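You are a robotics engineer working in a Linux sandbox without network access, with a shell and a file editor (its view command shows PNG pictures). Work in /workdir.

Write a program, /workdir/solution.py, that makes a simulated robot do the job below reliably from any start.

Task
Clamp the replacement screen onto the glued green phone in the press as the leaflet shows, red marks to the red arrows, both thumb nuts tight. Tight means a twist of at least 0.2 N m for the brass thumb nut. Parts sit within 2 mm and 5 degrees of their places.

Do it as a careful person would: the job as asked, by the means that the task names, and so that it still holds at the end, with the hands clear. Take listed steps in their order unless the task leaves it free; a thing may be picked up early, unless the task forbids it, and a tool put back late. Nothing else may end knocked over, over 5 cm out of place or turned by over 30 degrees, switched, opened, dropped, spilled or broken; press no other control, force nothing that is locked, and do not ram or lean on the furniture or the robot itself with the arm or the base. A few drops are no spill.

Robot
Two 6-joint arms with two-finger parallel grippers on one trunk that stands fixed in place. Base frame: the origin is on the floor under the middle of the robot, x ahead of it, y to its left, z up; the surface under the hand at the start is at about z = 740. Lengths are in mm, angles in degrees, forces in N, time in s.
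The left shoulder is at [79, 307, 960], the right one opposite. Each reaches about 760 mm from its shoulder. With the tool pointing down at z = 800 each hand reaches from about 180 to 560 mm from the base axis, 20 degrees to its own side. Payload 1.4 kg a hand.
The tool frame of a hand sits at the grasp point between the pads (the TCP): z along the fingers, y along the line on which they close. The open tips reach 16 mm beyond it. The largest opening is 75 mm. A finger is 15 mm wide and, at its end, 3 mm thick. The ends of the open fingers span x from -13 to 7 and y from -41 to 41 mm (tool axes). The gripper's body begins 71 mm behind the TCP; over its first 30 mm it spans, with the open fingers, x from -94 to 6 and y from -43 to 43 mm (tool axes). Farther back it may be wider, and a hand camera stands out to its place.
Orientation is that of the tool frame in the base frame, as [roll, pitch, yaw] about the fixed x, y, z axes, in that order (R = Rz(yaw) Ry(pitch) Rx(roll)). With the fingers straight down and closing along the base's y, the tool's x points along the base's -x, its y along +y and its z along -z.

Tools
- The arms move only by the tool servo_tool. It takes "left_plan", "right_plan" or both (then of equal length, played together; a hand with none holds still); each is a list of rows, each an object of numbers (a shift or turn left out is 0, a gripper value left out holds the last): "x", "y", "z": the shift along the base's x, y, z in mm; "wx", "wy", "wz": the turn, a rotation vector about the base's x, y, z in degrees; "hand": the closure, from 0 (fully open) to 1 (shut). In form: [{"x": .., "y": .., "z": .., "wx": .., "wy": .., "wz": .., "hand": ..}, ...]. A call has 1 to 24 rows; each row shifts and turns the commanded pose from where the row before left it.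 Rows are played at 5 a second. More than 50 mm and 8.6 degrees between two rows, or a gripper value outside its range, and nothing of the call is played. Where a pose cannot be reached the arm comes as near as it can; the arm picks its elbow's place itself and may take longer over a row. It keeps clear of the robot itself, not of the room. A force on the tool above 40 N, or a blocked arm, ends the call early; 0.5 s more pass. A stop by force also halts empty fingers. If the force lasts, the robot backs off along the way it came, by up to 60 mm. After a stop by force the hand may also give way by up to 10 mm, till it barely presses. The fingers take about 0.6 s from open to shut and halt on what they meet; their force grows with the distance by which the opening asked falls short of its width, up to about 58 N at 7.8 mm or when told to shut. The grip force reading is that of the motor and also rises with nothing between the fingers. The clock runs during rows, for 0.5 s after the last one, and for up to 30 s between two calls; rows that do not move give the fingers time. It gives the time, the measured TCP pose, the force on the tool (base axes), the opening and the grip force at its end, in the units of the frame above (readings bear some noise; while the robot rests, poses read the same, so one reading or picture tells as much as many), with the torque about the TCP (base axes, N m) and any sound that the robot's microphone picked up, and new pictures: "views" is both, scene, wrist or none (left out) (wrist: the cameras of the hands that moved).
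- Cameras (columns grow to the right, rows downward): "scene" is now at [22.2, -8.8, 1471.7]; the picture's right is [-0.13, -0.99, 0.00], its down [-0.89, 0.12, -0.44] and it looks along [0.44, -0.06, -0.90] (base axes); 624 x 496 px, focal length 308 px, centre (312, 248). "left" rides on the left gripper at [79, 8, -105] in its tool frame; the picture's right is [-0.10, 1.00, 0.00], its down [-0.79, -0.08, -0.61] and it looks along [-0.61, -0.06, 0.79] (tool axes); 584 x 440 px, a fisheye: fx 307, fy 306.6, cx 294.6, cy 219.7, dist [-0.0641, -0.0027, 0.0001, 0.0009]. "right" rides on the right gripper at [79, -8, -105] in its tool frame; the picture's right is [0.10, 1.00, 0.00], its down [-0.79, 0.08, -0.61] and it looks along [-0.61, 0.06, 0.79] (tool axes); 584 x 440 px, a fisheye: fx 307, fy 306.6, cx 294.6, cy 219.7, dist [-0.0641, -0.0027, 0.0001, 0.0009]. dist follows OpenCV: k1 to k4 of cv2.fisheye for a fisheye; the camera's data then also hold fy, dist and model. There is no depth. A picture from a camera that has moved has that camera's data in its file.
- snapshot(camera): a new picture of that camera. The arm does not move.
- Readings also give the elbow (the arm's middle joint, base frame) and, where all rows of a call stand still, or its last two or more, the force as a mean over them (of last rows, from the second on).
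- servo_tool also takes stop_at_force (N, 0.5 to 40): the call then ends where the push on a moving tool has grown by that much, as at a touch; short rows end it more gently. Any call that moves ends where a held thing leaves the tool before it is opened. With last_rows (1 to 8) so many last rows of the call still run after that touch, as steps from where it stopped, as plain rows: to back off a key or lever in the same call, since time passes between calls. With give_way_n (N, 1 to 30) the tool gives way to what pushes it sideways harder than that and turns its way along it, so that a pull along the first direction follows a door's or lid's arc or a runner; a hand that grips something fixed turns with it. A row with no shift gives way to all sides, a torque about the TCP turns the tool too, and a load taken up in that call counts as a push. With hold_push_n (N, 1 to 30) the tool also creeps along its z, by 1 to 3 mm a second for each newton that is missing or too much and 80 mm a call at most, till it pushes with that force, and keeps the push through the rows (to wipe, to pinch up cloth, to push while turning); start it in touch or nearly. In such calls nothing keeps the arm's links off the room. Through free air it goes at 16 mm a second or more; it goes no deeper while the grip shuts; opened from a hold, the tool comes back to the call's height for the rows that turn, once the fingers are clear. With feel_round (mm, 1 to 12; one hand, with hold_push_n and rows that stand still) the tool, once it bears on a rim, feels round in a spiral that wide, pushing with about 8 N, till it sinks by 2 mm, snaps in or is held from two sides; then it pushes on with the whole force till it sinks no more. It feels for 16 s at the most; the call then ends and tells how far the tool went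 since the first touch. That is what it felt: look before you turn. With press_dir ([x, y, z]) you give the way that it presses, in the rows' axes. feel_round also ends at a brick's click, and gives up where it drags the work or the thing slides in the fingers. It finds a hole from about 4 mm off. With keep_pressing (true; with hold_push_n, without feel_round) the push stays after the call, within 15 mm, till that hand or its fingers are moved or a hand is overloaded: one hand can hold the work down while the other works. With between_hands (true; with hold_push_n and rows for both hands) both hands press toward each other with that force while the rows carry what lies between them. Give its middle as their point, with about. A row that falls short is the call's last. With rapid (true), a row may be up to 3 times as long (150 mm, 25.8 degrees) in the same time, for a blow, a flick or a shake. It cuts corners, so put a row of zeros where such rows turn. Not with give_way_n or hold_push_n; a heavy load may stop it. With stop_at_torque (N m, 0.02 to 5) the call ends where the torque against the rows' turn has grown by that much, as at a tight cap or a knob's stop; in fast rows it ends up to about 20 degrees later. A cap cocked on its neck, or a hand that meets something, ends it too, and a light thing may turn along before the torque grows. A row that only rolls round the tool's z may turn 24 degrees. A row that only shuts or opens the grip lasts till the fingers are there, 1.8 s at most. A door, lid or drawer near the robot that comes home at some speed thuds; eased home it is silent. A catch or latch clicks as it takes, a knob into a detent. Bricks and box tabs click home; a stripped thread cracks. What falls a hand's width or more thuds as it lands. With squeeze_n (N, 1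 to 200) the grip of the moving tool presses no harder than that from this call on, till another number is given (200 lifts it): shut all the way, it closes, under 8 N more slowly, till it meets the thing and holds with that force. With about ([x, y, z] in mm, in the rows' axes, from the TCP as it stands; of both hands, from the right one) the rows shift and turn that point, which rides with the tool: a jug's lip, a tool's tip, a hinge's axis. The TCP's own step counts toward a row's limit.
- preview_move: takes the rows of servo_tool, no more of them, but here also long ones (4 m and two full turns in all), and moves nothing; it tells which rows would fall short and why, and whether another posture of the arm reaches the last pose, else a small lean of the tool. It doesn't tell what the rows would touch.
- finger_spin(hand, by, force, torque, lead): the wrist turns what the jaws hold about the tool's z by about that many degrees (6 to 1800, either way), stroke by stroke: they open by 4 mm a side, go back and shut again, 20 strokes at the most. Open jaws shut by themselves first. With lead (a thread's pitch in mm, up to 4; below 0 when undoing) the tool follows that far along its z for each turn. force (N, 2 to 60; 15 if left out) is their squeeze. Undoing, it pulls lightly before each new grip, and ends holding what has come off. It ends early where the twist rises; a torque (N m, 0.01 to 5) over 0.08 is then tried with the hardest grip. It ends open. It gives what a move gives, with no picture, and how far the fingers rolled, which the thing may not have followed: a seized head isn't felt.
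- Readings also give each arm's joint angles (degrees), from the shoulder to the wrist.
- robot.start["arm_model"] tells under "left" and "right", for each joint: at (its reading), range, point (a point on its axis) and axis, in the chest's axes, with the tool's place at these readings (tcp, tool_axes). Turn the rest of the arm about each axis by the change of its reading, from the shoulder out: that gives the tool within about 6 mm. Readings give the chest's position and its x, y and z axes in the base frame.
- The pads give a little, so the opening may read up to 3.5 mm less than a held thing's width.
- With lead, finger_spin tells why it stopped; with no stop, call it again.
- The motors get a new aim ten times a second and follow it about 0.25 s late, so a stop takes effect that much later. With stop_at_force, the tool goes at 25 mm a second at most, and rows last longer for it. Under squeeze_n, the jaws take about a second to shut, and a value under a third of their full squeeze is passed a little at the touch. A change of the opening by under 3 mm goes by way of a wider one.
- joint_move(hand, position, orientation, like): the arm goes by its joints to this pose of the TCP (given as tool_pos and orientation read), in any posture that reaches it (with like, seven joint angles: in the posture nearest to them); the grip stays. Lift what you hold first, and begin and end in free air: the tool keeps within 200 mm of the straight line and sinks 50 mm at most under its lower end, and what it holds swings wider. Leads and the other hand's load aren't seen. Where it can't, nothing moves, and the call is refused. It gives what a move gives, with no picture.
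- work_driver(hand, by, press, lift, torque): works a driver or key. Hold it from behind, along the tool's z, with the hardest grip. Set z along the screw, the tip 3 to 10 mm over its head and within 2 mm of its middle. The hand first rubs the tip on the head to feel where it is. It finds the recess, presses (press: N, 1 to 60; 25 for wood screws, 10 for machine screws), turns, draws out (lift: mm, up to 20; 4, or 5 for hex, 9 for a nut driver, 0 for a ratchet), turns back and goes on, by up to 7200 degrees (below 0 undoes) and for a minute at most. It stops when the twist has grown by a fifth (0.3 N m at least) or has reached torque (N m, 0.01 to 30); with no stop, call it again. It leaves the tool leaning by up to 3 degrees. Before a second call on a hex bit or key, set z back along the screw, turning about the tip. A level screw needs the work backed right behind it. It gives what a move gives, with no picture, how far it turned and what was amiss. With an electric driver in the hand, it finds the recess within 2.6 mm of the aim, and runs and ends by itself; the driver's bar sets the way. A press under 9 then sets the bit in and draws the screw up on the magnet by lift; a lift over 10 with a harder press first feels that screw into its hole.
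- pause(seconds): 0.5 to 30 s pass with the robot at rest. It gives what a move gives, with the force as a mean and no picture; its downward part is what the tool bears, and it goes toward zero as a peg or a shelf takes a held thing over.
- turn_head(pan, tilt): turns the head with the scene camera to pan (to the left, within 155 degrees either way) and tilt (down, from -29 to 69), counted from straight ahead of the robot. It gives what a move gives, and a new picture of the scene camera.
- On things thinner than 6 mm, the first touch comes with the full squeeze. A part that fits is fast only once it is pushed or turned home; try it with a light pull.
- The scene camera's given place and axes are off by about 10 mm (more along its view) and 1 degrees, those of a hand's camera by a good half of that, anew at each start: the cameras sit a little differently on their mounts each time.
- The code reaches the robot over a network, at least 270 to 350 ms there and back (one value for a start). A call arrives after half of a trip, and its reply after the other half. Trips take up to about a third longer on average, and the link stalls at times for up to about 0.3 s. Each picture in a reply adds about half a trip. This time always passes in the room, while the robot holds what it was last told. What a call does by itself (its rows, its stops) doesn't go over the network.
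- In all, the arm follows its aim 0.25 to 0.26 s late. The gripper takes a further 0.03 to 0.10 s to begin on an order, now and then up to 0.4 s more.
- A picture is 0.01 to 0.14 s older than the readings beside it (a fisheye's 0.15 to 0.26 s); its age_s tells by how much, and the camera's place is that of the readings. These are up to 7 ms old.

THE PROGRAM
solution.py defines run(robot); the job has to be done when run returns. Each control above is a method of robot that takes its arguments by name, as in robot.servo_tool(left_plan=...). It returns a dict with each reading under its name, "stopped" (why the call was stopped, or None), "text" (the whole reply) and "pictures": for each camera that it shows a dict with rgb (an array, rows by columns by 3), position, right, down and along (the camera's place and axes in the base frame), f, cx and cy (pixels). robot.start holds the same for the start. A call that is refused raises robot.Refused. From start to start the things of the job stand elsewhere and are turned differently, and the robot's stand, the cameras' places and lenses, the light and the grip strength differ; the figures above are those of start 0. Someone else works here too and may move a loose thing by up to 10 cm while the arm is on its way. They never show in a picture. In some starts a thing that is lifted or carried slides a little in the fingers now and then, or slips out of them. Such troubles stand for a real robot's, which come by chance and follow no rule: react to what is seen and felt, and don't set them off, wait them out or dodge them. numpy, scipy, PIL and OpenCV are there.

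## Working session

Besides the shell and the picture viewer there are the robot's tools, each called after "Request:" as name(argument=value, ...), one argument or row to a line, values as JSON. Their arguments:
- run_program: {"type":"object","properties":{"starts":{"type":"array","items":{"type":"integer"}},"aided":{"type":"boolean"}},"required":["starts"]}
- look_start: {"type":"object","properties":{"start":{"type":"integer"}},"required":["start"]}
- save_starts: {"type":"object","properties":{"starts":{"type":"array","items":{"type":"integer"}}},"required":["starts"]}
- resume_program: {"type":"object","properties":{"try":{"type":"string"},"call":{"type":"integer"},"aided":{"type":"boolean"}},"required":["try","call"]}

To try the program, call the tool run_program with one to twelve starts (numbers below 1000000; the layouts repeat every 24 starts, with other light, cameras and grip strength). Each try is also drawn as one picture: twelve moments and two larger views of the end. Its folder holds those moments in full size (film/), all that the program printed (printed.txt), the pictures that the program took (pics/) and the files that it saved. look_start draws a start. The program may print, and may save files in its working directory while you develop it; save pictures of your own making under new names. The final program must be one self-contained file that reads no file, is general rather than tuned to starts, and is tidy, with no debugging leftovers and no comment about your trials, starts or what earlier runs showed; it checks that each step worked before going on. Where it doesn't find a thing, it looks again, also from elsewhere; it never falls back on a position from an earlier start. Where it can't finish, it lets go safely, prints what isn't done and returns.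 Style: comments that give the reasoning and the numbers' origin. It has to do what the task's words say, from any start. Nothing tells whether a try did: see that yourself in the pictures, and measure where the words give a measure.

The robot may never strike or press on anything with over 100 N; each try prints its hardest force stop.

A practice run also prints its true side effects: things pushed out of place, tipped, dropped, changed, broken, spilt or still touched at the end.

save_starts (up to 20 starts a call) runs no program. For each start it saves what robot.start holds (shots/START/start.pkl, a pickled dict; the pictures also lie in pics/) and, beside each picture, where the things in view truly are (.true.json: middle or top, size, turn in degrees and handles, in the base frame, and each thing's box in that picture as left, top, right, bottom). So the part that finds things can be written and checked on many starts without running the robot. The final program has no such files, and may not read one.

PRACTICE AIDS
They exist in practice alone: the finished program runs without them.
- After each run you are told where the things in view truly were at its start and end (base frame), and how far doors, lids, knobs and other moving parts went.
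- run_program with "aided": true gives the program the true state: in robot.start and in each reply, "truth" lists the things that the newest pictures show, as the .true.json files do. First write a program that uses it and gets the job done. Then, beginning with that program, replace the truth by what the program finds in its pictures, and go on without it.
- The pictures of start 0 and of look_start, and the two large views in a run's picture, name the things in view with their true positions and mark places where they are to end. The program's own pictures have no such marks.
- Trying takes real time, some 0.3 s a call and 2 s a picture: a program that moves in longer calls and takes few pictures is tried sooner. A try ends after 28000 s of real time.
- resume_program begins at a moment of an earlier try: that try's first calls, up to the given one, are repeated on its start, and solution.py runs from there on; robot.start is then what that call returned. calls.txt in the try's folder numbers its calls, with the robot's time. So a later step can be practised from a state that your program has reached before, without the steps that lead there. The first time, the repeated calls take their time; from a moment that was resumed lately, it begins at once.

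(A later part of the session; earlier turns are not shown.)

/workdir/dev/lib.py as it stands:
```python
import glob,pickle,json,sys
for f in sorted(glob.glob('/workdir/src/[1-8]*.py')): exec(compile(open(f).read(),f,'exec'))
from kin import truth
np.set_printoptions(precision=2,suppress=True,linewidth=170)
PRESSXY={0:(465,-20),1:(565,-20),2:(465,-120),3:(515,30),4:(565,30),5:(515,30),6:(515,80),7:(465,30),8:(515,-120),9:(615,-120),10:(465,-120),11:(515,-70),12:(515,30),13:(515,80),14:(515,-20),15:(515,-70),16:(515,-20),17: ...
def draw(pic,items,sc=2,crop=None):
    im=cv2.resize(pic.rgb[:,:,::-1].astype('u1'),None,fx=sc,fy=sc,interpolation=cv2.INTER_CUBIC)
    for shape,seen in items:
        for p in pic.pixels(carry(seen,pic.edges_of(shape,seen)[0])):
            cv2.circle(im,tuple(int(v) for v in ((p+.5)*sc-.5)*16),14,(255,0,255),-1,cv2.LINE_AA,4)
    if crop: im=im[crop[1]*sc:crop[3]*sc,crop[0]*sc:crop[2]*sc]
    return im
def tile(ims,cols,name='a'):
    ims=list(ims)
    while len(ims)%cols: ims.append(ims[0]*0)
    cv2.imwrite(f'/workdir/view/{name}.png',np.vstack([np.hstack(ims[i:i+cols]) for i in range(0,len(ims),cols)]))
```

```bash
cd /workdir && cat src/60_steps.py; cat dev/dbg.py dev/e10.py dev/e13.py dev/e14.py
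```

```text
# ---------------------------------------------------------------- the job

class Job(Bench):
    def begin(self):
        """Finds the things, and tunes both hands' cameras on their fingers and on the press."""
        self.survey()
        for arm in self.arms:
            pictures = Picture(self.robot.start['pictures'][arm.name]), self.picture(arm.name)
            arm.mount = inv(max(map(arm.find_mount, pictures), key=lambda fit: fit.hits).seen)
        self.home = self.places[PRESS]
        for arm in self.arms:
            arm.travel(self.on_stud_pose(arm, -55))
        for arm in self.arms:
            self.see_press(arm, self.look(arm), 85)

    # -------- the press is drawn to where both arms can work on it, and pushed back at the end

    def on_stud_pose(self, arm, depth, *others):
        stud = self.stud(arm)
        tilt = self.reach_out(arm, depth, stud, *others) + 3
        if tilt == np.inf:
            raise Trouble('the press stands out of reach')
        # Upright hands stay parallel, since their bodies would meet beyond the studs.
        return pinch(stud, depth, arm.bearing(stud) * min(1, tilt / 30), tilt)

    def slide_press(self, goal):
        top = max([PARTS[shape].top for shape in self.stack], default=0)
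        depth = NUT_DEPTH if self.on_stud else min(20, STUD_TOP - top - 3)
        move, tools = shift(*(goal - self.places[PRESS])[:2, 3]), {}
        for arm in self.arms:
            arm.open_to(45).travel(aloft(self.on_stud_pose(arm, depth, move @ self.stud(arm))))
        for arm in self.arms:
            self.see_press(arm, self.look(arm), 30)
            tools[arm] = self.on_stud_pose(arm, depth, move @ self.stud(arm))
        for arm in self.arms:
            arm.travel(tools[arm]).wait()
        for arm in self.arms:
            self.settle(arm, tools[arm], 2, 2)
        for arm in self.arms:
            arm.open_to(0, 4)
        # On tight nuts the grip is too light to undo them: 7 N on a 27 mm head is under 0.2 N m.
        self.play(squeeze_n=7 if self.on_stud else 25)
        if not all(arm.grips(NUT.width if arm in self.on_stud else 6) for arm in self.arms):
            raise Trouble('a hand has missed its stud')
        self.places[PRESS] = self.drag(self.arms, move) @ self.places[PRESS]
        for arm in self.arms:
            self.see_press(arm, self.look(arm), 15)
        if apart(self.places[PRESS], goal) > 15:
            raise Trouble('the press has not come along')

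    def work_tilt(self, press, margin):
        """The least tilt with which both hands lay parts into a press that stands there, if they
        also reach straight down onto their nuts; else None."""
        studs = {arm: shift(*(press @ inv(self.places[PRESS]) @ self.stud(arm))[:3, 3]) for arm in self.arms}
        if all(arm.reaches(pinch(stud, 0, arm.bearing(stud)), margin=margin) for arm, stud in studs.items()):
            for tilt in (8, 12, 16, 20):
                if all(arm.reaches(pinch(press, 0, 90 - 90 * arm.side, tilt), margin=margin) for arm in self.arms):
                    return tilt

    def draw_press_near(self):
        press = self.places[PRESS]
        if (self.work_tilt(press, 0 if self.stack else 8) or 99) <= 16:
            return
        boards = [hull_of(board.at(self.places[board]), board.at(self.pull_for(shape) @ self.places[board]))
                  for shape, board in ((SCREEN, GREY_BOARD), (PLATE, BLACK_BOARD))]
        # The table is known to go on as far as the nearest thing on it.
        nearest = min([board[:, 0, 0].min() for board in boards] + [nut[0, 3] for nut in self.nuts])
        options = []
        for x, y in itertools.product(np.arange(max(nearest + 15, 370), 500, 10), range(-100, 101, 10)):
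            spot = flat(x, y, PRESS_TOP, yaw_of(self.home))
            tilt = self.work_tilt(spot, 12)
            if tilt:
                way = hull_of(PRESS.at(press), *[PRESS.at(shift(y=aside) @ spot) for aside in (-15, 15)])
                overlap = sum(cv2.intersectConvexConvex(way, board)[0] for board in boards)
                options.append((apart(press, spot) + 6 * tilt + overlap / 5, spot))
        if not options:
            raise Trouble('there is no room for the press within reach')
        spot = min(options, key=lambda option: option[0])[1]
        self.park(*self.arms)
        self.clear_way(PRESS.at(press), PRESS.at(spot))
        self.slide_press(spot)

    # -------- the parts

    def pull_for(self, shape):
        """The shift toward its arm that brings a loose part within reach."""
        where = self.places[shape]
        arm = self.arm_for(self.places[PARTS[shape].board])
        if shape not in self.stack:
            way = (arm.foot - where)[:2, 3] / apart(arm.foot, where)
            for length in range(0, 150, 5):
                if self.grip_on(arm, shape, shift(*way * length) @ where, 12) is not None:
                    return shift(*way * (length + 15 if length else 0))
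        return np.eye(4)

    def slide_board(self, board, move):
        """Shifts a board by a rib of its front row, which is free by then."""
        where = self.places[board]
        arm = self.arm_for(where)
        row = min(part.row for part in PARTS.values() if part.board is board)
        rib = min((flat(x, row, RIB_TOP - BOARD_TOP, 90) for x in (-RIB_X, RIB_X)), key=lambda rib: apart(where @ rib, arm.foot))
        tilt = self.reach_out(arm, 5, *[shift(*(place @ rib)[:3, 3]) for place in (where, move @ where)]) + 3
        arm.open_to(45).travel(aloft(pinch(where @ rib, 5, 0, tilt)))
        where = level(arm.camera @ self.see(arm, self.look(arm), board, where, 30, LYING).seen, BOARD_TOP)
        tool = pinch(where @ rib, 5.5, 0, tilt)
        self.settle(arm.open_to(30).travel(over(tool, 12)).go(tool, .15).wait(), tool, 3, 1)
        arm.open_to(0, 3)
        self.play(squeeze_n=30)
        if not arm.grips(6):
            raise Trouble(f'the fingers have missed the rib of the {board.name}')
        move, area = self.drag([arm], move), hull_of(board.at(where))
        self.pulled[board] = move @ self.pulled.get(board, np.eye(4))
        self.places[board] = where
        self.places = {shape: move @ place if outside(area, place) < 0 else place for shape, place in self.places.items()}
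        self.nuts = [move @ nut if nut[2, 3] > TABLE + NUT_HEIGHT and outside(area, nut) < 20 else nut for nut in self.nuts]

    def pick_part(self, arm, shape, tilt):
        where = self.places[shape]
        arm.open_to(75)
        for above, reach in ((60, 45), (14, 6)):
            tool = self.grip_on(arm, shape, where, tilt)
            if tool is None:
                return False
            arm.travel(over(tool, above)) if reach > 10 else arm.go(over(tool, above), .5)
            self.places[shape] = where = self.see_part(arm, self.look(arm), shape, where, reach)
        tool = self.grip_on(arm, shape, where, tilt)
        if tool is not None:
            self.grasp(arm, tool, shape, where, PARTS[shape].squeeze)
        return tool is not None

    def check_load(self, arm, picture):
        """Close over the phone the screen's dark rim is lost, so it is fitted only if its marks have moved."""
        if arm.load is SCREEN:
            marks = arm.mount @ self.see(arm, picture, SCREEN_MARKS, arm.tool @ arm.held, 6, LYING).seen
            if np.linalg.norm(carry(marks, (-54, 0, 0)) - carry(arm.held, (-54, 0, 0))) < .5:
                return
        self.see_load(arm, picture)

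    def place_part(self, arm, shape):
        part = PARTS[shape]
        seat = level(self.stack[PHONE] if shape is SCREEN else np.eye(4), part.top)

        def tool(above):
            return over(self.places[PRESS] @ seat @ inv(arm.held), above)

        def misfit(reach=6):
            picture = self.look(arm)
            self.see_load(arm, picture, 12) if reach > 6 else self.check_load(arm, picture)
            return inv(self.see_press(arm, picture, reach) @ seat) @ arm.tool @ arm.held

        def worst(off):     # how far the part's ends lie aside
            return max(apart(off @ shift(x), shift(x)) for x in (-shape.length / 2, shape.length / 2))

        def is_in(off):
            return shape.at(off)[:, 2].max() < part.guide - 1.5

        hover, inside = part.guide + 2.5 if part.guide else part.gap, max(part.guide - 6, 0)
        arm.travel(aloft(tool(hover + 15)))
        misfit(10 if shape is PLATE else 30)
        arm.go(tool(hover + 8), .3)
        misfit()
        arm.go(tool(hover), .1).wait()
        for attempt in range(10):
            self.settle(arm, tool(hover), .4, 1.5 if part.guide else 1)
            off = misfit()
            print('misfit', to_step(off), worst(off), arm.force)  #DEV
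            if worst(off) > .7 + .05 * attempt:
                continue
            if not part.guide:
                break
            self.settle(arm.go(tool(inside), .05).wait(), tool(inside), 3, 2, 1)
            off = misfit()
            print('lowered', to_step(off), shape.at(off)[:, 2].max(), arm.force)  #DEV
            if is_in(off):
                self.settle(arm.go(tool(part.gap), .1).wait(), tool(part.gap), 3, 1.5, 3)
                break
            arm.go(tool(hover + 3)).go(tool(hover), .05).wait()
        else:
            raise Trouble(f'the {shape.name} could not be lined up')
        self.let_go(arm)
        picture = self.look(arm)
        self.stack[shape] = seat
        press = self.see_press(arm, picture)
        fit = self.see(arm, picture, *((SCREEN_MARKS, press @ seat, 8, LYING) if shape is SCREEN else (shape, press @ seat, 8)))
        self.stack[shape] = inv(press) @ arm.camera @ fit.seen
        print('RESULT', shape.name, to_step(inv(seat) @ self.stack[shape]))  #DEV

    def lay(self, shape):
        board = PARTS[shape].board
        arm = self.arm_for(self.places[board])
        self.draw_press_near()
        self.park(*[other for other in self.arms if other is not arm])
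        tilt = next((tilt for tilt in (8, 12, 16) if arm.reaches(pinch(self.places[PRESS], 0, 90 - 90 * arm.side, tilt), margin=8)), 20)
        for _ in range(3):
            if self.pick_part(arm, shape, tilt):
                return self.place_part(arm, shape)
            move = self.pull_for(shape)
            self.clear_way(board.at(self.places[board]), board.at(move @ self.places[board]))
            self.slide_board(board, move)
        raise Trouble(f'the {shape.name} lies out of reach')

    # -------- the nuts

    def put_nut_on(self, side):
        """Sets a loose nut on the stud on one arm's side."""
        stud = self.stud(side)

        def easiest():
            return min(((self.reach_out(arm, NUT_DEPTH, nut, stud), apart(nut, stud), arm, nut)
                        for arm in self.arms for nut in self.nuts), key=lambda way: (way[0], way[2] is not side, way[1]))

        if easiest()[0] > 25:
            self.park(self.left)
            self.shelve_nut(easiest()[3])
        tilt, _, arm, nut = easiest()
        self.park(*[other for other in self.arms if other is not arm])
        self.pick_nut(arm, nut, tilt)
        self.slip_nut_on(arm, side)
        self.let_go(arm)
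        self.see_nut(arm, self.look(arm), over(self.stud(side), NUT_HEIGHT - NUT_SLIDE), 6)
        self.on_stud[side] = NUT_HEIGHT - NUT_SLIDE

    def see_plate(self, arm, picture):
        """Ties an arm to the closed press, to within a few millimetres."""
        seat = level(self.stack[PLATE], PARTS[PLATE].top)
        fit = self.see(arm, picture, PLATE, self.places[PRESS] @ seat, 25, LYING)
        self.agree(arm, level(arm.camera @ fit.seen) @ inv(seat))

    def see_stud(self, arm, picture, side):
        """The shift from where a stud is thought to stand out of the plate to where it is seen."""
        hole = over(self.stud(side), PARTS[PLATE].top - STUD_TOP)
        edge = hole @ turn('z', direction(arm.camera, hole) - 90) @ shift(y=-4)
        seen = arm.camera @ self.see(arm, picture, STUD, edge @ turn('x', 90), 8, UPRIGHT).seen
        return edge[:2, :2] @ on_plane(edge, arm.camera, seen)

    def slip_nut_on(self, arm, side):
        """One camera can't tell a higher nut from a farther one. But a nut that has missed rests on the
        stud's tip, at a known height, and then the picture shows by how much it has missed."""
        def tool(above):
            return self.facing(arm, shift(*aim, NUT_HEIGHT + above) @ self.stud(side)) @ inv(arm.held)

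        def look():
            picture = self.look(arm)
            self.see_load(arm, picture)
            self.see_plate(arm, picture)
            return picture

        def nut_if(above):      # where the nut is beside the stud, if it is that high
            return on_plane(over(self.stud(side), NUT_HEIGHT + above), arm.camera, arm.tool @ arm.held) - stud

        aim = (0, 0)
        arm.travel(tool(20))
        aim = stud = self.see_stud(arm, look(), side)
        # The stud's tapered tip forgives a millimetre; later tries are spread by that much.
        for spread in [(0, 0)] * 3 + [*circle(0, 0, .8, 4), *circle(0, 0, 1.6, 5)]:
            self.settle(arm.go(tool(4), .2).wait(), tool(4), .5, 2)
            hover = arm.joints
            arm.go(tool(-NUT_SLIDE - 2), .06)
            look()
            sunk = (tool(0) - arm.tool)[2, 3]
            print('hop', sunk, nut_if(0), nut_if(-NUT_SLIDE), arm.force)  #DEV
            if sunk > 6 and np.linalg.norm(nut_if(-NUT_SLIDE)) < .35 * np.linalg.norm(nut_if(0) - nut_if(-NUT_SLIDE)):
                return
            missed = nut_if(0) / max(1, np.linalg.norm(nut_if(0)) / 8)      # farther off, it has slid beside
            aim = aim + (arm.true_tool(hover) - tool(4))[:2, 3] - .8 * missed + spread
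            arm.go_joints(hover, .2)
        raise Trouble('a nut would not go onto its stud')

    def on_nut(self, arm, yaw):
        """The upright tool pose on the nut of an arm's stud, turned that far from the wrist's middle."""
        return pinch(self.stud(arm), NUT_DEPTH - self.on_stud[arm], arm.bearing(self.stud(arm)) + yaw)

    def find_nut(self, arm, reach):
        nut = over(self.stud(arm), self.on_stud[arm])
        arm.anchor = shift(*(nut - self.see_nut(arm, self.look(arm), nut, reach))[:2, 3]) @ arm.anchor

    def go_to_nut(self, arm):
        self.park(self.other(arm))
        self.play()
        arm.open_to(45).travel(aloft(self.on_nut(arm, 0)))
        self.find_nut(arm, 25)
        arm.go(aloft(self.on_nut(arm, 90)))
        self.find_nut(arm, 8)
        arm.go(self.on_nut(arm, 90), .2)

    def swing(self, arm, start, end, step):
        for yaw in np.linspace(start, end, int(np.ceil(abs(end - start) / step)) + 1)[1:]:
            arm.go(self.on_nut(arm, yaw), 3)
        arm.wait()
        self.play(rapid=True)

    def grip_nut(self, arm, yaw, squeeze):
        self.settle(arm, self.on_nut(arm, yaw), 2.5, 2.5, 3)
        arm.open_to(0, 2)
        self.play(squeeze_n=squeeze)
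        if not arm.grips(NUT.width):
            raise Trouble('the fingers have missed a nut on its stud')
# ---- development hooks
import pickle
np.set_printoptions(precision=2,suppress=True,linewidth=170)
_ORDER=[];_LOG=[];_N=[0]
def _note(self,arm,picture,shape,guess,fit,score):
    print(f'  see#{picture.n} {arm.name[0]} {shape.name} score {score:.2f} share {fit.share:.2f} hits {fit.hits:.0f} at',to_step(arm.camera@fit.seen),'vs guess',to_step(inv(guess)@arm.camera@fit.seen),'off',arm.offsets)
    _LOG.append(dict(n=picture.n,arm=arm.name,shape=shape.name,seen=fit.seen,info=fit.information,joints=arm.joints,mount=arm.mount,opening=arm.opening,guess=guess,camera=arm.camera,share=fit.share))
    pickle.dump(_LOG,open('log.pkl','wb'))
Job.note=_note
_pic=Body.picture
def _picture(self,camera):
    p=_pic(self,camera);p.n=_N[0];return p
Body.picture=_picture
class Spy:
    def __init__(s,r):
        s._r=r;s.start=r.start;s.Refused=r.Refused
        if not {'left','right'}<=set(r.start.get('pictures') or {}):
            s.start=s.pause(seconds=.5);s.start['pictures']={c:s.snapshot(camera=c)['pictures'][c] for c in ('left','right')}
    def __getattr__(s,k):
        f=getattr(s._r,k)
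        def g(**kw):
            _N[0]+=1;r=f(**kw);s.last=r
            if r.get('pictures'): _ORDER.extend([_N[0]]*len(r['pictures']));pickle.dump(_ORDER,open('order.pkl','wb'))
            extra=[l for l in r.get('text','').split('\n') if l and not l.startswith(('left_','right_','clock','chest','head pan')) and 'joints allow' not in l]
            if k!='snapshot' and (extra or r.get('stopped')): print(f'  !call {_N[0]} {k}',r.get('stopped'),extra)
            return r
        return g
_settle=Body.settle
def _st(self,arm,tool,*a,**k):
    n=_N[0];_settle(self,arm,tool,*a,**k)
    print(f'  settle in {_N[0]-n} calls, to call {_N[0]}',np.r_[arm.tips[:3,3]-carry(tool,FINGERTIP),to_step(arm.tool@inv(tool))[3:]])
Body.settle=_st
def tr(j,tag=''):
    T=j.robot.last.get('truth') or []
    if T: print('  TRUTH',tag,'; '.join('%s %s %d t%d'%(t['name'].split()[-1] if 'board' not in t['name'] else t['name'][:5],','.join('%d'%v for v in t['centre']),t['yaw'],t['tilt']) for t in T if 'leaflet' not in t['name']))
def save(j,name):
    pickle.dump(dict(arms=[(a.belief,a.doubt,a.mount,a.anchor) for a in j.arms],places={k.name:v for k,v in j.places.items()},stack={k.name:v for k,v in j.stack.items()},pulled={k.name:v for k,v in j.pulled.items()},nuts=j.nuts,on_stud={a.name:v for a,v in j.on_stud.items()},home=j.home),open(name+'.pkl','wb'))
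    print('STATE',name,'at call',_N[0],'clock',j.robot.last.get('clock'))
def restore(j,S):
    SH={v.name:v for v in globals().values() if isinstance(v,Shape)}
    for a,s in zip(j.arms,S['arms']): a.belief,a.doubt,a.mount,a.anchor=s;j.retake_aim(a)
    for k in ('places','stack','pulled'): setattr(j,k,{SH[n]:v for n,v in S[k].items()})
    j.nuts,j.home=S['nuts'],S['home'];j.on_stud={getattr(j,n):S['on_stud'][n] for n in S['on_stud']}
def _wrap(name):
    f=getattr(Job,name)
    def g(self,*a,**k):
        print('==',name,[getattr(x,'name',None) or (x[:3,3].round().tolist() if hasattr(x,'shape') and x.shape==(4,4) else x) for x in a],'call',_N[0])
        try: return f(self,*a,**k)
        finally: tr(self,name)
    setattr(Job,name,g)
for _k in ('begin','survey','slide_press','slide_board','shelve_nut','pick_nut','pick_part','place_part','put_nut_on'): _wrap(_k)
def logged(body):
    def run(robot):
        import sys,traceback
        out=sys.stdout;sys.stdout=open('log.txt','w',buffering=1);msg='ok'
        try: body(Spy(robot))
        except Exception as e: traceback.print_exc(file=sys.stdout);msg='FAIL '+repr(e)[:200]
        sys.stdout=out;print(msg)
    return run
@logged
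def run(robot):
    j=Job(robot);j.begin()
    for shape in PARTS: j.lay(shape);save(j,shape.name)
    for a in (j.right,j.left): j.put_nut_on(a)
    save(j,'nuts')
@logged
def run(robot):
    j=Job(robot);restore(j,STATE)
    for a in (j.right,j.left): j.put_nut_on(a)
    save(j,'nuts')
    def st(a,s): print(s,robot.last['clock'],'tips',a.tips[:3,3]-carry(j.on_nut(a,0),FINGERTIP),'lag %.2f'%(a.aim-a.joints)[5],'F',a.force,'T',a.torque,a.opening)
    for a in (j.right,j.left):
        j.go_to_nut(a)
        for k in range(10):
            j.grip_nut(a,90,15);j.swing(a,90,-90,15);st(a,'turned');j.on_stud[a]-=.5
            a.open_to(45,2);j.swing(a,-90,90,23)
        j.picture(a.name);tr(j)
    save(j,'down')
@logged
def run(robot):
    j=Job(robot);restore(j,STATE)
    def run_to(a,limit,strokes,step):
        j.go_to_nut(a)
        for k in range(strokes):
            j.grip_nut(a,90,50);out=[];done=False
            for y in range(90,-90,-step):
                j.swing(a,y,y-step,8);out.append('%.2f/%.1f'%(a.torque[2],(a.aim-a.joints)[5]))
                if a.torque[2]>limit: done=True;break
            print(a.name,' '.join(out),a.force,a.opening);j.picture(a.name);tr(j)
            j.on_stud[a]-=(90-y+step)/360
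            a.slacken().open_to(45,2)
            if done: a.rise();j.play();return
            j.swing(a,-90,90,23)
    run_to(j.left,.2,3,30)
    run_to(j.right,.3,6,15)
    run_to(j.left,.3,3,3)
```

```bash
cd /workdir && python dev/ov.py 030_start7 3 2 235,115,355,225 1 79 81; cat runs/030_start7/log.txt | cut -c1-260 | tail -40; cat dev/ov.py; cat dev/a22.py; cat dev/l2.sh dev/lg.sh dev/sub.py; ls runs/030_start7 runs/030_start7/pics
```

```text
  settle in 0 calls, to call 20 [ 0.47 -0.45 -0.46  0.09  0.06 -0.22]
left 0.05/1.1 0.05/0.6 0.04/0.7 0.04/0.5 0.02/0.8 0.08/0.4 [ 3.9 -2.   0.2] 26.0
  TRUTH  phone 427,34,758 -90 t0; screen 427,34,760 -90 t0; pad 427,34,765 -90 t0; plate 427,35,772 -89 t0; nut 427,-43,784 -100 t0; nut 426,113,783 172 t0; base 427,35,765 -90 t0; grey  443,279,746 -83 t0; black 381,-193,747 -89 t0
  settle in 0 calls, to call 29 [-0.47 -0.05 -0.53  0.14  0.17 -0.01]
left 0.06/1.3 0.07/0.8 0.14/1.7 0.43/3.4 [ 3.5 -1.2  0. ] 25.8
  TRUTH  phone 427,34,758 -90 t0; screen 427,34,760 -90 t0; pad 427,34,765 -89 t0; plate 427,35,772 -89 t0; nut 427,-43,784 -100 t0; nut 426,113,783 56 t0; base 427,35,765 -90 t0; grey  443,279,746 -83 t0; black 381,-193,747 -89 t0
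  see#39 r nut score 0.91 share 0.73 hits 26 at [404.6  -29.65 792.46  -0.02   0.02   0.  ] vs guess [-3.54 -1.31 -0.04 -0.02  0.02  0.  ] off [ 0.22  0.56 -1.17 -1.99  0.2   2.82]
  see#41 r nut score 0.80 share 0.76 hits 27 at [411.74 -26.44 792.47  -0.    -0.01   0.  ] vs guess [ 3.61  1.9  -0.03 -0.   -0.01  0.  ] off [ 0.22  0.56 -1.17 -1.99  0.2   2.82]
  settle in 1 calls, to call 42 [-1.   -1.9   0.65 -0.18  0.23 -0.35]
right 0.11/0.9 0.12/1.2 0.17/0.9 0.10/1.4 0.11/1.2 0.08/1.3 0.12/1.6 0.09/1.6 0.07/1.4 0.11/1.3 0.16/1.0 0.17/1.2 [ 5.7  3.8 -0.9] 25.5
  TRUTH  phone 427,34,758 -90 t0; screen 427,34,760 -90 t0; pad 426,34,765 -90 t0; plate 427,35,772 -89 t0; nut 427,-43,783 81 t0; nut 426,113,783 56 t0; base 427,35,765 -90 t0; black 381,-193,747 -89 t0; grey  443,279,746 -83 t0
  settle in 0 calls, to call 57 [ 0.76 -0.88 -1.52 -0.1  -0.03 -0.27]
right 0.11/1.8 0.12/1.5 0.19/1.8 0.11/2.0 0.15/1.6 0.16/1.7 0.15/2.0 0.16/2.1 0.17/2.3 0.27/1.6 0.22/1.9 0.24/1.6 [ 5.9  3.7 -0.9] 25.6
  TRUTH  phone 427,34,758 -90 t0; screen 427,34,760 -90 t0; pad 427,34,764 -90 t0; plate 426,35,771 -89 t0; nut 427,-43,783 -97 t0; nut 426,113,783 56 t0; base 427,35,765 -90 t0; black 381,-193,747 -89 t0; grey  443,279,746 -83 t0
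  settle in 0 calls, to call 72 [ 1.71 -0.52 -0.74 -0.13  0.13 -0.14]
right 0.51/3.8 [-3.3 -3.5 -0.1] 26.3
  TRUTH  phone 427,34,758 -90 t0; screen 427,34,760 -90 t0; pad 427,34,764 -90 t0; plate 427,35,771 -89 t0; nut 427,-43,783 -99 t0; nut 426,113,783 56 t0; base 427,35,765 -90 t0; black 381,-193,747 -89 t0; grey  443,279,746 -83 t0
  see#79 l nut score 0.78 share 0.61 hits 22 at [400.74 129.23 791.14   0.01   0.01   0.  ] vs guess [-1.63  1.68 -0.03  0.01  0.01  0.  ] off [ 0.22 -0.13  0.7   0.91 -1.17  4.12]
  see#81 l nut score 0.57 share 0.36 hits 13 at [406.56 129.44 791.17  -0.     0.01  -0.  ] vs guess [ 4.19  1.88  0.   -0.    0.01 -0.  ] off [ 0.22 -0.13  0.7   0.91 -1.17  4.12]
Traceback (most recent call last):
  File "solution.py", line 1263, in run
    try: body(Spy(robot))
         ~~~~^^^^^^^^^^^^
  File "solution.py", line 1286, in run
    run_to(j.left,.3,3,3)
    ~~~~~~^^^^^^^^^^^^^^^
  File "solution.py", line 1273, in run_to
    j.go_to_nut(a)
    ~~~~~~~~~~~^^^
  File "solution.py", line 1193, in go_to_nut
    self.find_nut(arm, 8)
    ~~~~~~~~~~~~~^^^^^^^^
  File "solution.py", line 1185, in find_nut
    arm.anchor = shift(*(nut - self.see_nut(arm, self.look(arm), nut, reach))[:2, 3]) @ arm.anchor
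                               ~~~~~~~~~~~~^^^^^^^^^^^^^^^^^^^^^^^^^^^^^^^^^
  File "solution.py", line 810, in see_nut
    fit = self.see(arm, picture, NUT, guess, reach, LYING, covers)
  File "solution.py", line 782, in see
    raise Trouble(f'the {shape.name} is not where it was expected')
<run_path>.Trouble: the nut is not where it was expected
# usage: ov.py run scale cols crop|- overlay(0/1) n n n
import sys,os
sys.path.insert(0,'/workdir/dev')
from lib import *
def load_run(run):
    d=glob.glob(f'/workdir/runs/{run}')[0];L=pickle.load(open(d+'/log.pkl','rb'))
    return d,L
def load_pic(d,L,n):
    if os.path.exists(f'{d}/p{n}.pkl'): return Picture(pickle.load(open(f'{d}/p{n}.pkl','rb')))
    if os.path.exists(f'{d}/order.pkl'):
        order=pickle.load(open(f'{d}/order.pkl','rb'));files=[f for f in sorted(glob.glob(d+'/pics/*.png'),key=lambda f:int(os.path.basename(f).split('_')[0])) if '/000_' not in f]
        f=files[order.index(n)-len(order)]
    else:
        ns=sorted({e['n'] for e in L});files=[f for f in sorted(glob.glob(d+'/pics/*.png')) if '/000_' not in f and 'scene' not in f][2:]
        f=files[ns.index(n)]
    j=json.load(open(f[:-3]+'json'));j['rgb']=cv2.imread(f)[:,:,::-1]
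    return Picture(j)
SH={v.name:v for v in list(globals().values()) if isinstance(v,Shape)}
if __name__=='__main__':
    d,L=load_run(sys.argv[1]);sc=int(sys.argv[2]);crop=None if sys.argv[4]=='-' else list(map(int,sys.argv[4].split(',')))
    ims=[]
    for n in map(int,sys.argv[6:]):
        p=load_pic(d,L,n)
        im=np.ascontiguousarray(draw(p,[(SH[e['shape']],e['seen']) for e in L if e['n']==n and sys.argv[5]=='1' and e['shape'] in SH],sc,crop));cv2.putText(im,str(n),(3,16),0,.6,(0,255,0),2);ims.append(im)
    H=max(i.shape[0] for i in ims);W=max(i.shape[1] for i in ims)
    tile([cv2.copyMakeBorder(i,0,H-i.shape[0],0,W-i.shape[1],0) for i in ims],int(sys.argv[3]))
# offline refit of logged nut looks
import sys;sys.path.insert(0,'/workdir/dev')
from ov import *
class A:
    covers=Arm.covers
ims=[]
B=Bench.__new__(Bench);B.note=lambda *a:None
for run in sys.argv[1:]:
    d,L=load_run(run)
    for e in L:
        if e['shape']!='nut': continue
        p=load_pic(d,L,e['n']);a=A();a.opening,a.mount,a.camera=e['opening'],e['mount'],e['camera']
        held=a.opening<30
        try: f=B.see(a,p,NUT,e['guess'],6 if held else 20,GRIPPED if held else (10,10,10,4,4,4.1))
        except Trouble as t: print(run,e['n'],t);continue
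        w=a.camera@f.seen;eye=(a.camera-w)[:3,3];u=eye*(1,1,0)/np.hypot(*eye[:2])
        print(run,e['n'],held,'share %.2f hits %.0f'%(f.share,f.hits),'toward cam %.1f dz %.1f tilt toward cam %.1f'%((w-e['guess'])[:3,3]@u,(w-e['guess'])[2,3],np.degrees(w[:3,2]@u)),'dist %.0f'%np.linalg.norm(eye))
        c=p.pixels(f.seen[:3,3]).astype(int);ims.append(np.ascontiguousarray(draw(p,[(NUT,f.seen)],3,[c[0]-40,c[1]-48,c[0]+40,c[1]+32])))
tile(ims,5)
#!/bin/bash
sed 's/ off \[.*//; s/score [0-9.]* //; s/ at \[[^]]*\]//; s/  */ /g; s/phone.*; plate/plate/; s/; grey[^;]*//; s/; black[^;]*//; s/; carton[^;]*//' /workdir/runs/$1*/log.txt | cut -c1-200
#!/bin/bash
# usage: lg.sh run [from-pattern [to-pattern]] : compact log
f=$(ls -d /workdir/runs/$1)/log.txt
sed -n "/${2:-.}/,/${3:-NEVER}/p" $f | grep -v TRUTH | sed 's/ off \[.*//; s/score [0-9.]* //; s/ at \[[^]]*\]//; s/  */ /g' | cut -c1-170
def sub(f,a,b):
    f='/workdir/'+f;s=open(f).read();assert s.count(a)==1,(f,a,s.count(a));open(f,'w').write(s.replace(a,b))
def cut(f,a,b,new):
    f='/workdir/'+f;s=open(f).read();i=s.index(a);k=s.index(b,i+1) if b else len(s);open(f,'w').write(s[:i]+new+s[k:])
runs/030_start7:
calls.txt
film
film.png
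log.pkl
log.txt
order.pkl
pics
printed.txt
solution.py

runs/030_start7/pics:
363_left.json
363_left.png
365_left.json
365_left.png
366_right.json
366_right.png
371_left.json
371_left.png
373_left.json
373_left.png
383_left.json
383_left.png
392_left.json
392_left.png
400_left.json
400_left.png
404_right.json
404_right.png
406_right.json
406_right.png
422_right.json
422_right.png
437_right.json
437_right.png
441_right.json
441_right.png
446_left.json
446_left.png
448_left.json
448_left.png
```

View /workdir/view/a.png

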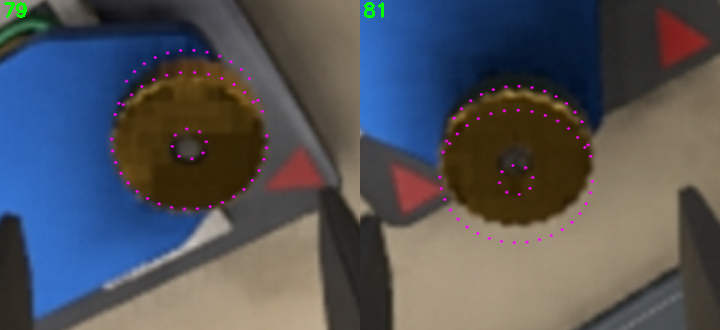

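```bash
cd /workdir && grep -h "^drag" runs/*/log.txt | cut -c1-200 | tail -20; grep -h '!call' runs/*/log.txt | cut -c1-260 | sed 's/call [0-9]*//' | sort | uniq -c | sort -rn | head -20; ls runs/030_start7/film; cat runs/030_start7/printed.txt | tail -5
```

```text
drag [(array([-9.19, 10.82]), array([ 3.5, -5.5, -2. ])), (array([-7.46, 10.46]), array([ 4.6, -0.5, -0.4]))]
drag [(array([-4.74,  1.78]), array([ 3.4, -3.4, -1.4])), (array([1.  , 0.41]), array([ 8.1, -2.7,  0.2]))]
drag [(array([  4.05, -10.57]), array([ 3.1, -2.9, -2.5])), (array([ 10.14, -10.96]), array([-1. , -7.6,  1.5]))]
drag [(array([ 4.19, -5.94]), array([-0.7,  3.2, -1.8])), (array([ 7.04, -6.11]), array([-3.6,  0.1, -0.2]))]
drag [(array([-15.83,   1.85]), array([ 5.9, -1.3, -2.6])), (array([-15.87,   1.21]), array([ 5.4,  0. , -0.1]))]
drag [(array([1.73, 1.05]), array([ 5.3, -0.5, -3.2])), (array([ 2.59, -0.  ]), array([ 5.4,  0.2, -0.1]))]
drag [(array([-14.87,  11.31]), array([ 5. , -5.4, -0.3])), (array([-15.75,   9.63]), array([ 4. , -2.9, -0.5]))]
drag [(array([-0.41, -0.22]), array([ 5. , -4.2,  0.7])), (array([-1.89, -1.39]), array([ 4.8, -3.4, -1.4]))]
drag [(array([-13.22, -11.76]), array([ 4.8,  3.4, -0.9])), (array([-16.31, -11.66]), array([ 5.9,  4.7, -3.5]))]
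drag [(array([1.06, 0.01]), array([ 5.3,  1.9, -3.1])), (array([-0.42,  0.15]), array([ 6.6,  4.9, -6.7]))]
drag [-9.  13.5] [-0.52  2.42] [array([ 4.9, -5.6, -2.7]), array([ 7.1, -2.9,  2.3])]
drag [-9.  13.5] [-2.43  5.05] [array([ 4.3, -6.1, -2.5]), array([ 5.7, -2.7, -0.5])]
drag [-9.  13.5] [-11.02  17.11] [array([ 1.3, -1.5, -3.3]), array([-1.1, -5.6, -0.9])]
drag [-104.   11.] [-88.56   9.34] [array([ 6.1, -1.5, -3.1]), array([6.1, 0.7, 0.1])]
drag [-104.   11.] [-97.18  10.22] [array([ 6. , -1.7, -5.9]), array([ 3.3, -0.7,  0.3])]
drag [-104.   11.] [-105.     10.83] [array([ 5.4, -2.2, -4.6]), array([ 1. , -1.7, -0.8])]
drag [-45.   5.] [-18.81   1.88] [array([ 6. , -1. , -0.9]), array([ 5.4,  0.6, -1.1])]
drag [-45.   5.] [-39.75   4.61] [array([ 7. , -0.7, -0.4]), array([ 3.4, -0.7, -2.1])]
      1   ! servo_tool stopped in row 11 (left hand): the held thing left the tool; the commanded pose is now the measured one ['stopped in row 11 (left hand): the held thing left the tool; the commanded pose is now the measured one']
      1   ! servo_tool stopped in row 10 (left hand): the held thing left the tool; the commanded pose is now the measured one ['stopped in row 10 (left hand): the held thing left the tool; the commanded pose is now the measured one']
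      1   ! servo_tool None ['the right tool went since the first touch: [-0.3, -0.8, -0.1]']
      1   ! servo_tool None ['the right tool went since the first touch: [-0.3, -0.7, 0.1]']
      1   ! servo_tool None ['the right tool went since the first touch: [-0.3, -0.7, -0.1]']
00_280s.png
01_311s.png
02_330s.png
03_367s.png
04_408s.png
05_457s.png
06_482s.png
07_534s.png
08_595s.png
09_660s.png
10_695s.png
11_744s.png
FAIL Trouble('the nut is not where it was expected')
```

View /workdir/runs/030_start7/film.png

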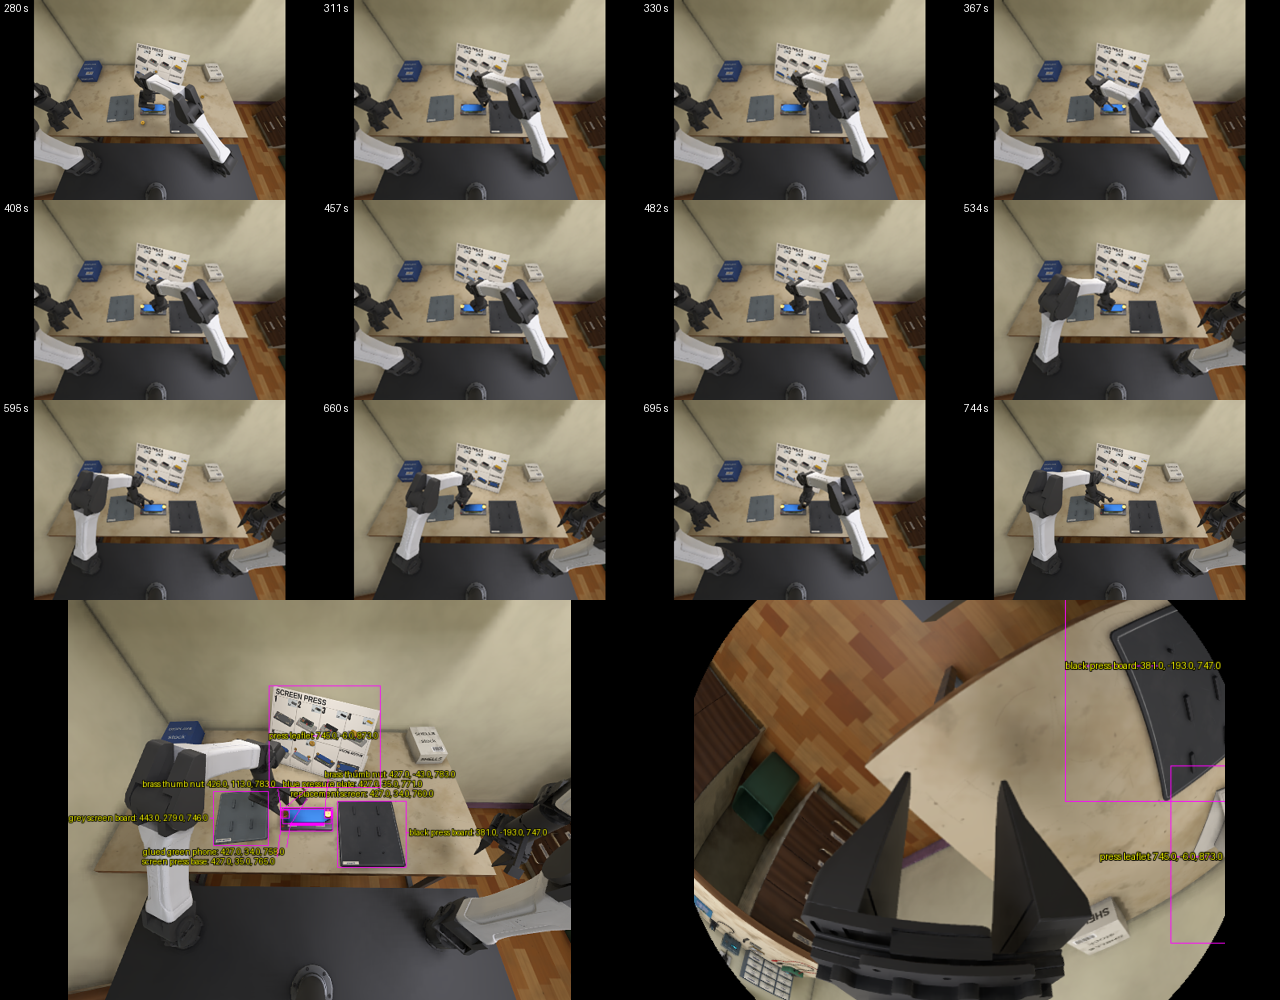

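```bash
cd /workdir && ls runs && for r in runs/02*_start0 runs/020_start1 runs/*_start2; do echo $r; sed 's/ off \[.*//; s/  */ /g' $r/log.txt | grep -v TRUTH | tail -22 | cut -c1-200; done; cat dev/lib.py
```

```text
002_start1
004_start0
005_start0
006_start0
007_start0
008_start0
008_start3
009_start1
009_start9
010_start0
010_start7
011_start0
012_start0
013_start0
014_start0
015_start0
016_start24
016_start25
016_start26
016_start27
016_start28
016_start29
016_start30
016_start31
016_start32
016_start33
016_start34
016_start35
017_start36
017_start37
017_start38
017_start39
017_start40
017_start41
017_start42
017_start43
017_start44
017_start45
017_start46
017_start47
018_start0
018_start1
018_start2
018_start6
019_start0
019_start1
019_start2
019_start6
020_start0
020_start1
020_start7
021_start7
022_start7
023_start7
024_start7
025_start7
026_start7
027_start7
028_start7
029_start7
030_start7
runs/020_start0
 see#51 l screen score 0.62 share 0.62 hits 100 at [ 525.52 271.48 768.5 -1.44 -15.19 -118.91] vs guess [-8.04 -4.04 13.5 10.3 -7.33 0.52]
 see#53 l screen score 0.56 share 0.67 hits 108 at [ 522.47 270.19 759.25 -7.62 -2.27 -123.1 ] vs guess [ 1.45 -3.66 -9.01 -12.03 0.73 -3.1 ]
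 settle in 1 calls, to call 54 [-0.29 0.37 0.16 -0.07 -0.29 0.32]
Traceback (most recent call last):
 File "solution.py", line 1178, in run
 try: body(Spy(robot))
 ~~~~^^^^^^^^^^^^
 File "solution.py", line 1185, in run
 for shape in PARTS: j.lay(shape);save(j,shape.name)
 ~~~~~^^^^^^^
 File "solution.py", line 1076, in lay
 if self.pick_part(arm, shape, tilt):
 ~~~~~~~~~~~~~~^^^^^^^^^^^^^^^^^^
 File "solution.py", line 1170, in g
 try: return f(self,*a,**k)
 ~^^^^^^^^^^^^^
 File "solution.py", line 1009, in pick_part
 self.grasp(arm, tool, shape, where, PARTS[shape].squeeze)
 ~~~~~~~~~~^^^^^^^^^^^^^^^^^^^^^^^^^^^^^^^^^^^^^^^^^^^^^^^
 File "solution.py", line 797, in grasp
 raise Trouble(f'the fingers shut to {arm.opening:.0f} mm, not on the {shape.name}')
<run_path>.Trouble: the fingers shut to 0 mm, not on the screen
runs/020_start1
 try: body(Spy(robot))
 ~~~~^^^^^^^^^^^^
 File "solution.py", line 1185, in run
 for shape in PARTS: j.lay(shape);save(j,shape.name)
 ~~~~~^^^^^^^
 File "solution.py", line 1077, in lay
 return self.place_part(arm, shape)
 ~~~~~~~~~~~~~~~^^^^^^^^^^^^
 File "solution.py", line 1170, in g
 try: return f(self,*a,**k)
 ~^^^^^^^^^^^^^
 File "solution.py", line 1040, in place_part
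 misfit(10 if shape is PLATE else 30)
 ~~~~~~^^^^^^^^^^^^^^^^^^^^^^^^^^^^^^
 File "solution.py", line 1028, in misfit
 picture = self.look(arm)
 File "solution.py", line 741, in look
 self.play()
 ~~~~~~~~~^^
 File "solution.py", line 613, in play
 raise Trouble(f"a move ended early ({reply['stopped'] or 'out of reach'})")
<run_path>.Trouble: a move ended early (stopped in row 11 (left hand): the held thing left the tool; the commanded pose is now the measured one)
runs/018_start2
runs/019_start2
 try: body(Spy(robot))
 ~~~~^^^^^^^^^^^^
 File "solution.py", line 1188, in run
 for shape in PARTS: j.lay(shape);save(j,shape.name)
 ~~~~~^^^^^^^
 File "solution.py", line 1080, in lay
 return self.place_part(arm, shape)
 ~~~~~~~~~~~~~~~^^^^^^^^^^^^
 File "solution.py", line 1173, in g
 try: return f(self,*a,**k)
 ~^^^^^^^^^^^^^
 File "solution.py", line 1043, in place_part
 misfit(10 if shape is PLATE else 30)
 ~~~~~~^^^^^^^^^^^^^^^^^^^^^^^^^^^^^^
 File "solution.py", line 1031, in misfit
 picture = self.look(arm)
 File "solution.py", line 741, in look
 self.play()
 ~~~~~~~~~^^
 File "solution.py", line 613, in play
 raise Trouble(f"a move ended early ({reply['stopped'] or 'out of reach'})")
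<run_path>.Trouble: a move ended early (stopped in row 10 (left hand): the held thing left the tool; the commanded pose is now the measured one)
import glob,pickle,json,sys
for f in sorted(glob.glob('/workdir/src/[1-8]*.py')): exec(compile(open(f).read(),f,'exec'))
from kin import truth
np.set_printoptions(precision=2,suppress=True,linewidth=170)
PRESSXY={0:(465,-20),1:(565,-20),2:(465,-120),3:(515,30),4:(565,30),5:(515,30),6:(515,80),7:(465,30),8:(515,-120),9:(615,-120),10:(465,-120),11:(515,-70),12:(515,30),13:(515,80),14:(515,-20),15:(515,-70),16:(515,-20),17:(515,-120),18:(515,-20),19:(515,30),20:(515,30),21:(515,-70),22:(515,-70),23:(565,30)}
def draw(pic,items,sc=2,crop=None):
    im=cv2.resize(pic.rgb[:,:,::-1].astype('u1'),None,fx=sc,fy=sc,interpolation=cv2.INTER_CUBIC)
    for shape,seen in items:
        for p in pic.pixels(carry(seen,pic.edges_of(shape,seen)[0])):
            cv2.circle(im,tuple(int(v) for v in ((p+.5)*sc-.5)*16),14,(255,0,255),-1,cv2.LINE_AA,4)
    if crop: im=im[crop[1]*sc:crop[3]*sc,crop[0]*sc:crop[2]*sc]
    return im
def tile(ims,cols,name='a'):
    ims=list(ims)
    while len(ims)%cols: ims.append(ims[0]*0)
    cv2.imwrite(f'/workdir/view/{name}.png',np.vstack([np.hstack(ims[i:i+cols]) for i in range(0,len(ims),cols)]))sed: can't read runs/018_start2/log.txt: No such file or directory
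```

```bash
cd /workdir && python dev/ov.py 020_start0 2 2 120,20,480,340 1 51 53
```

```text
(no output)
```

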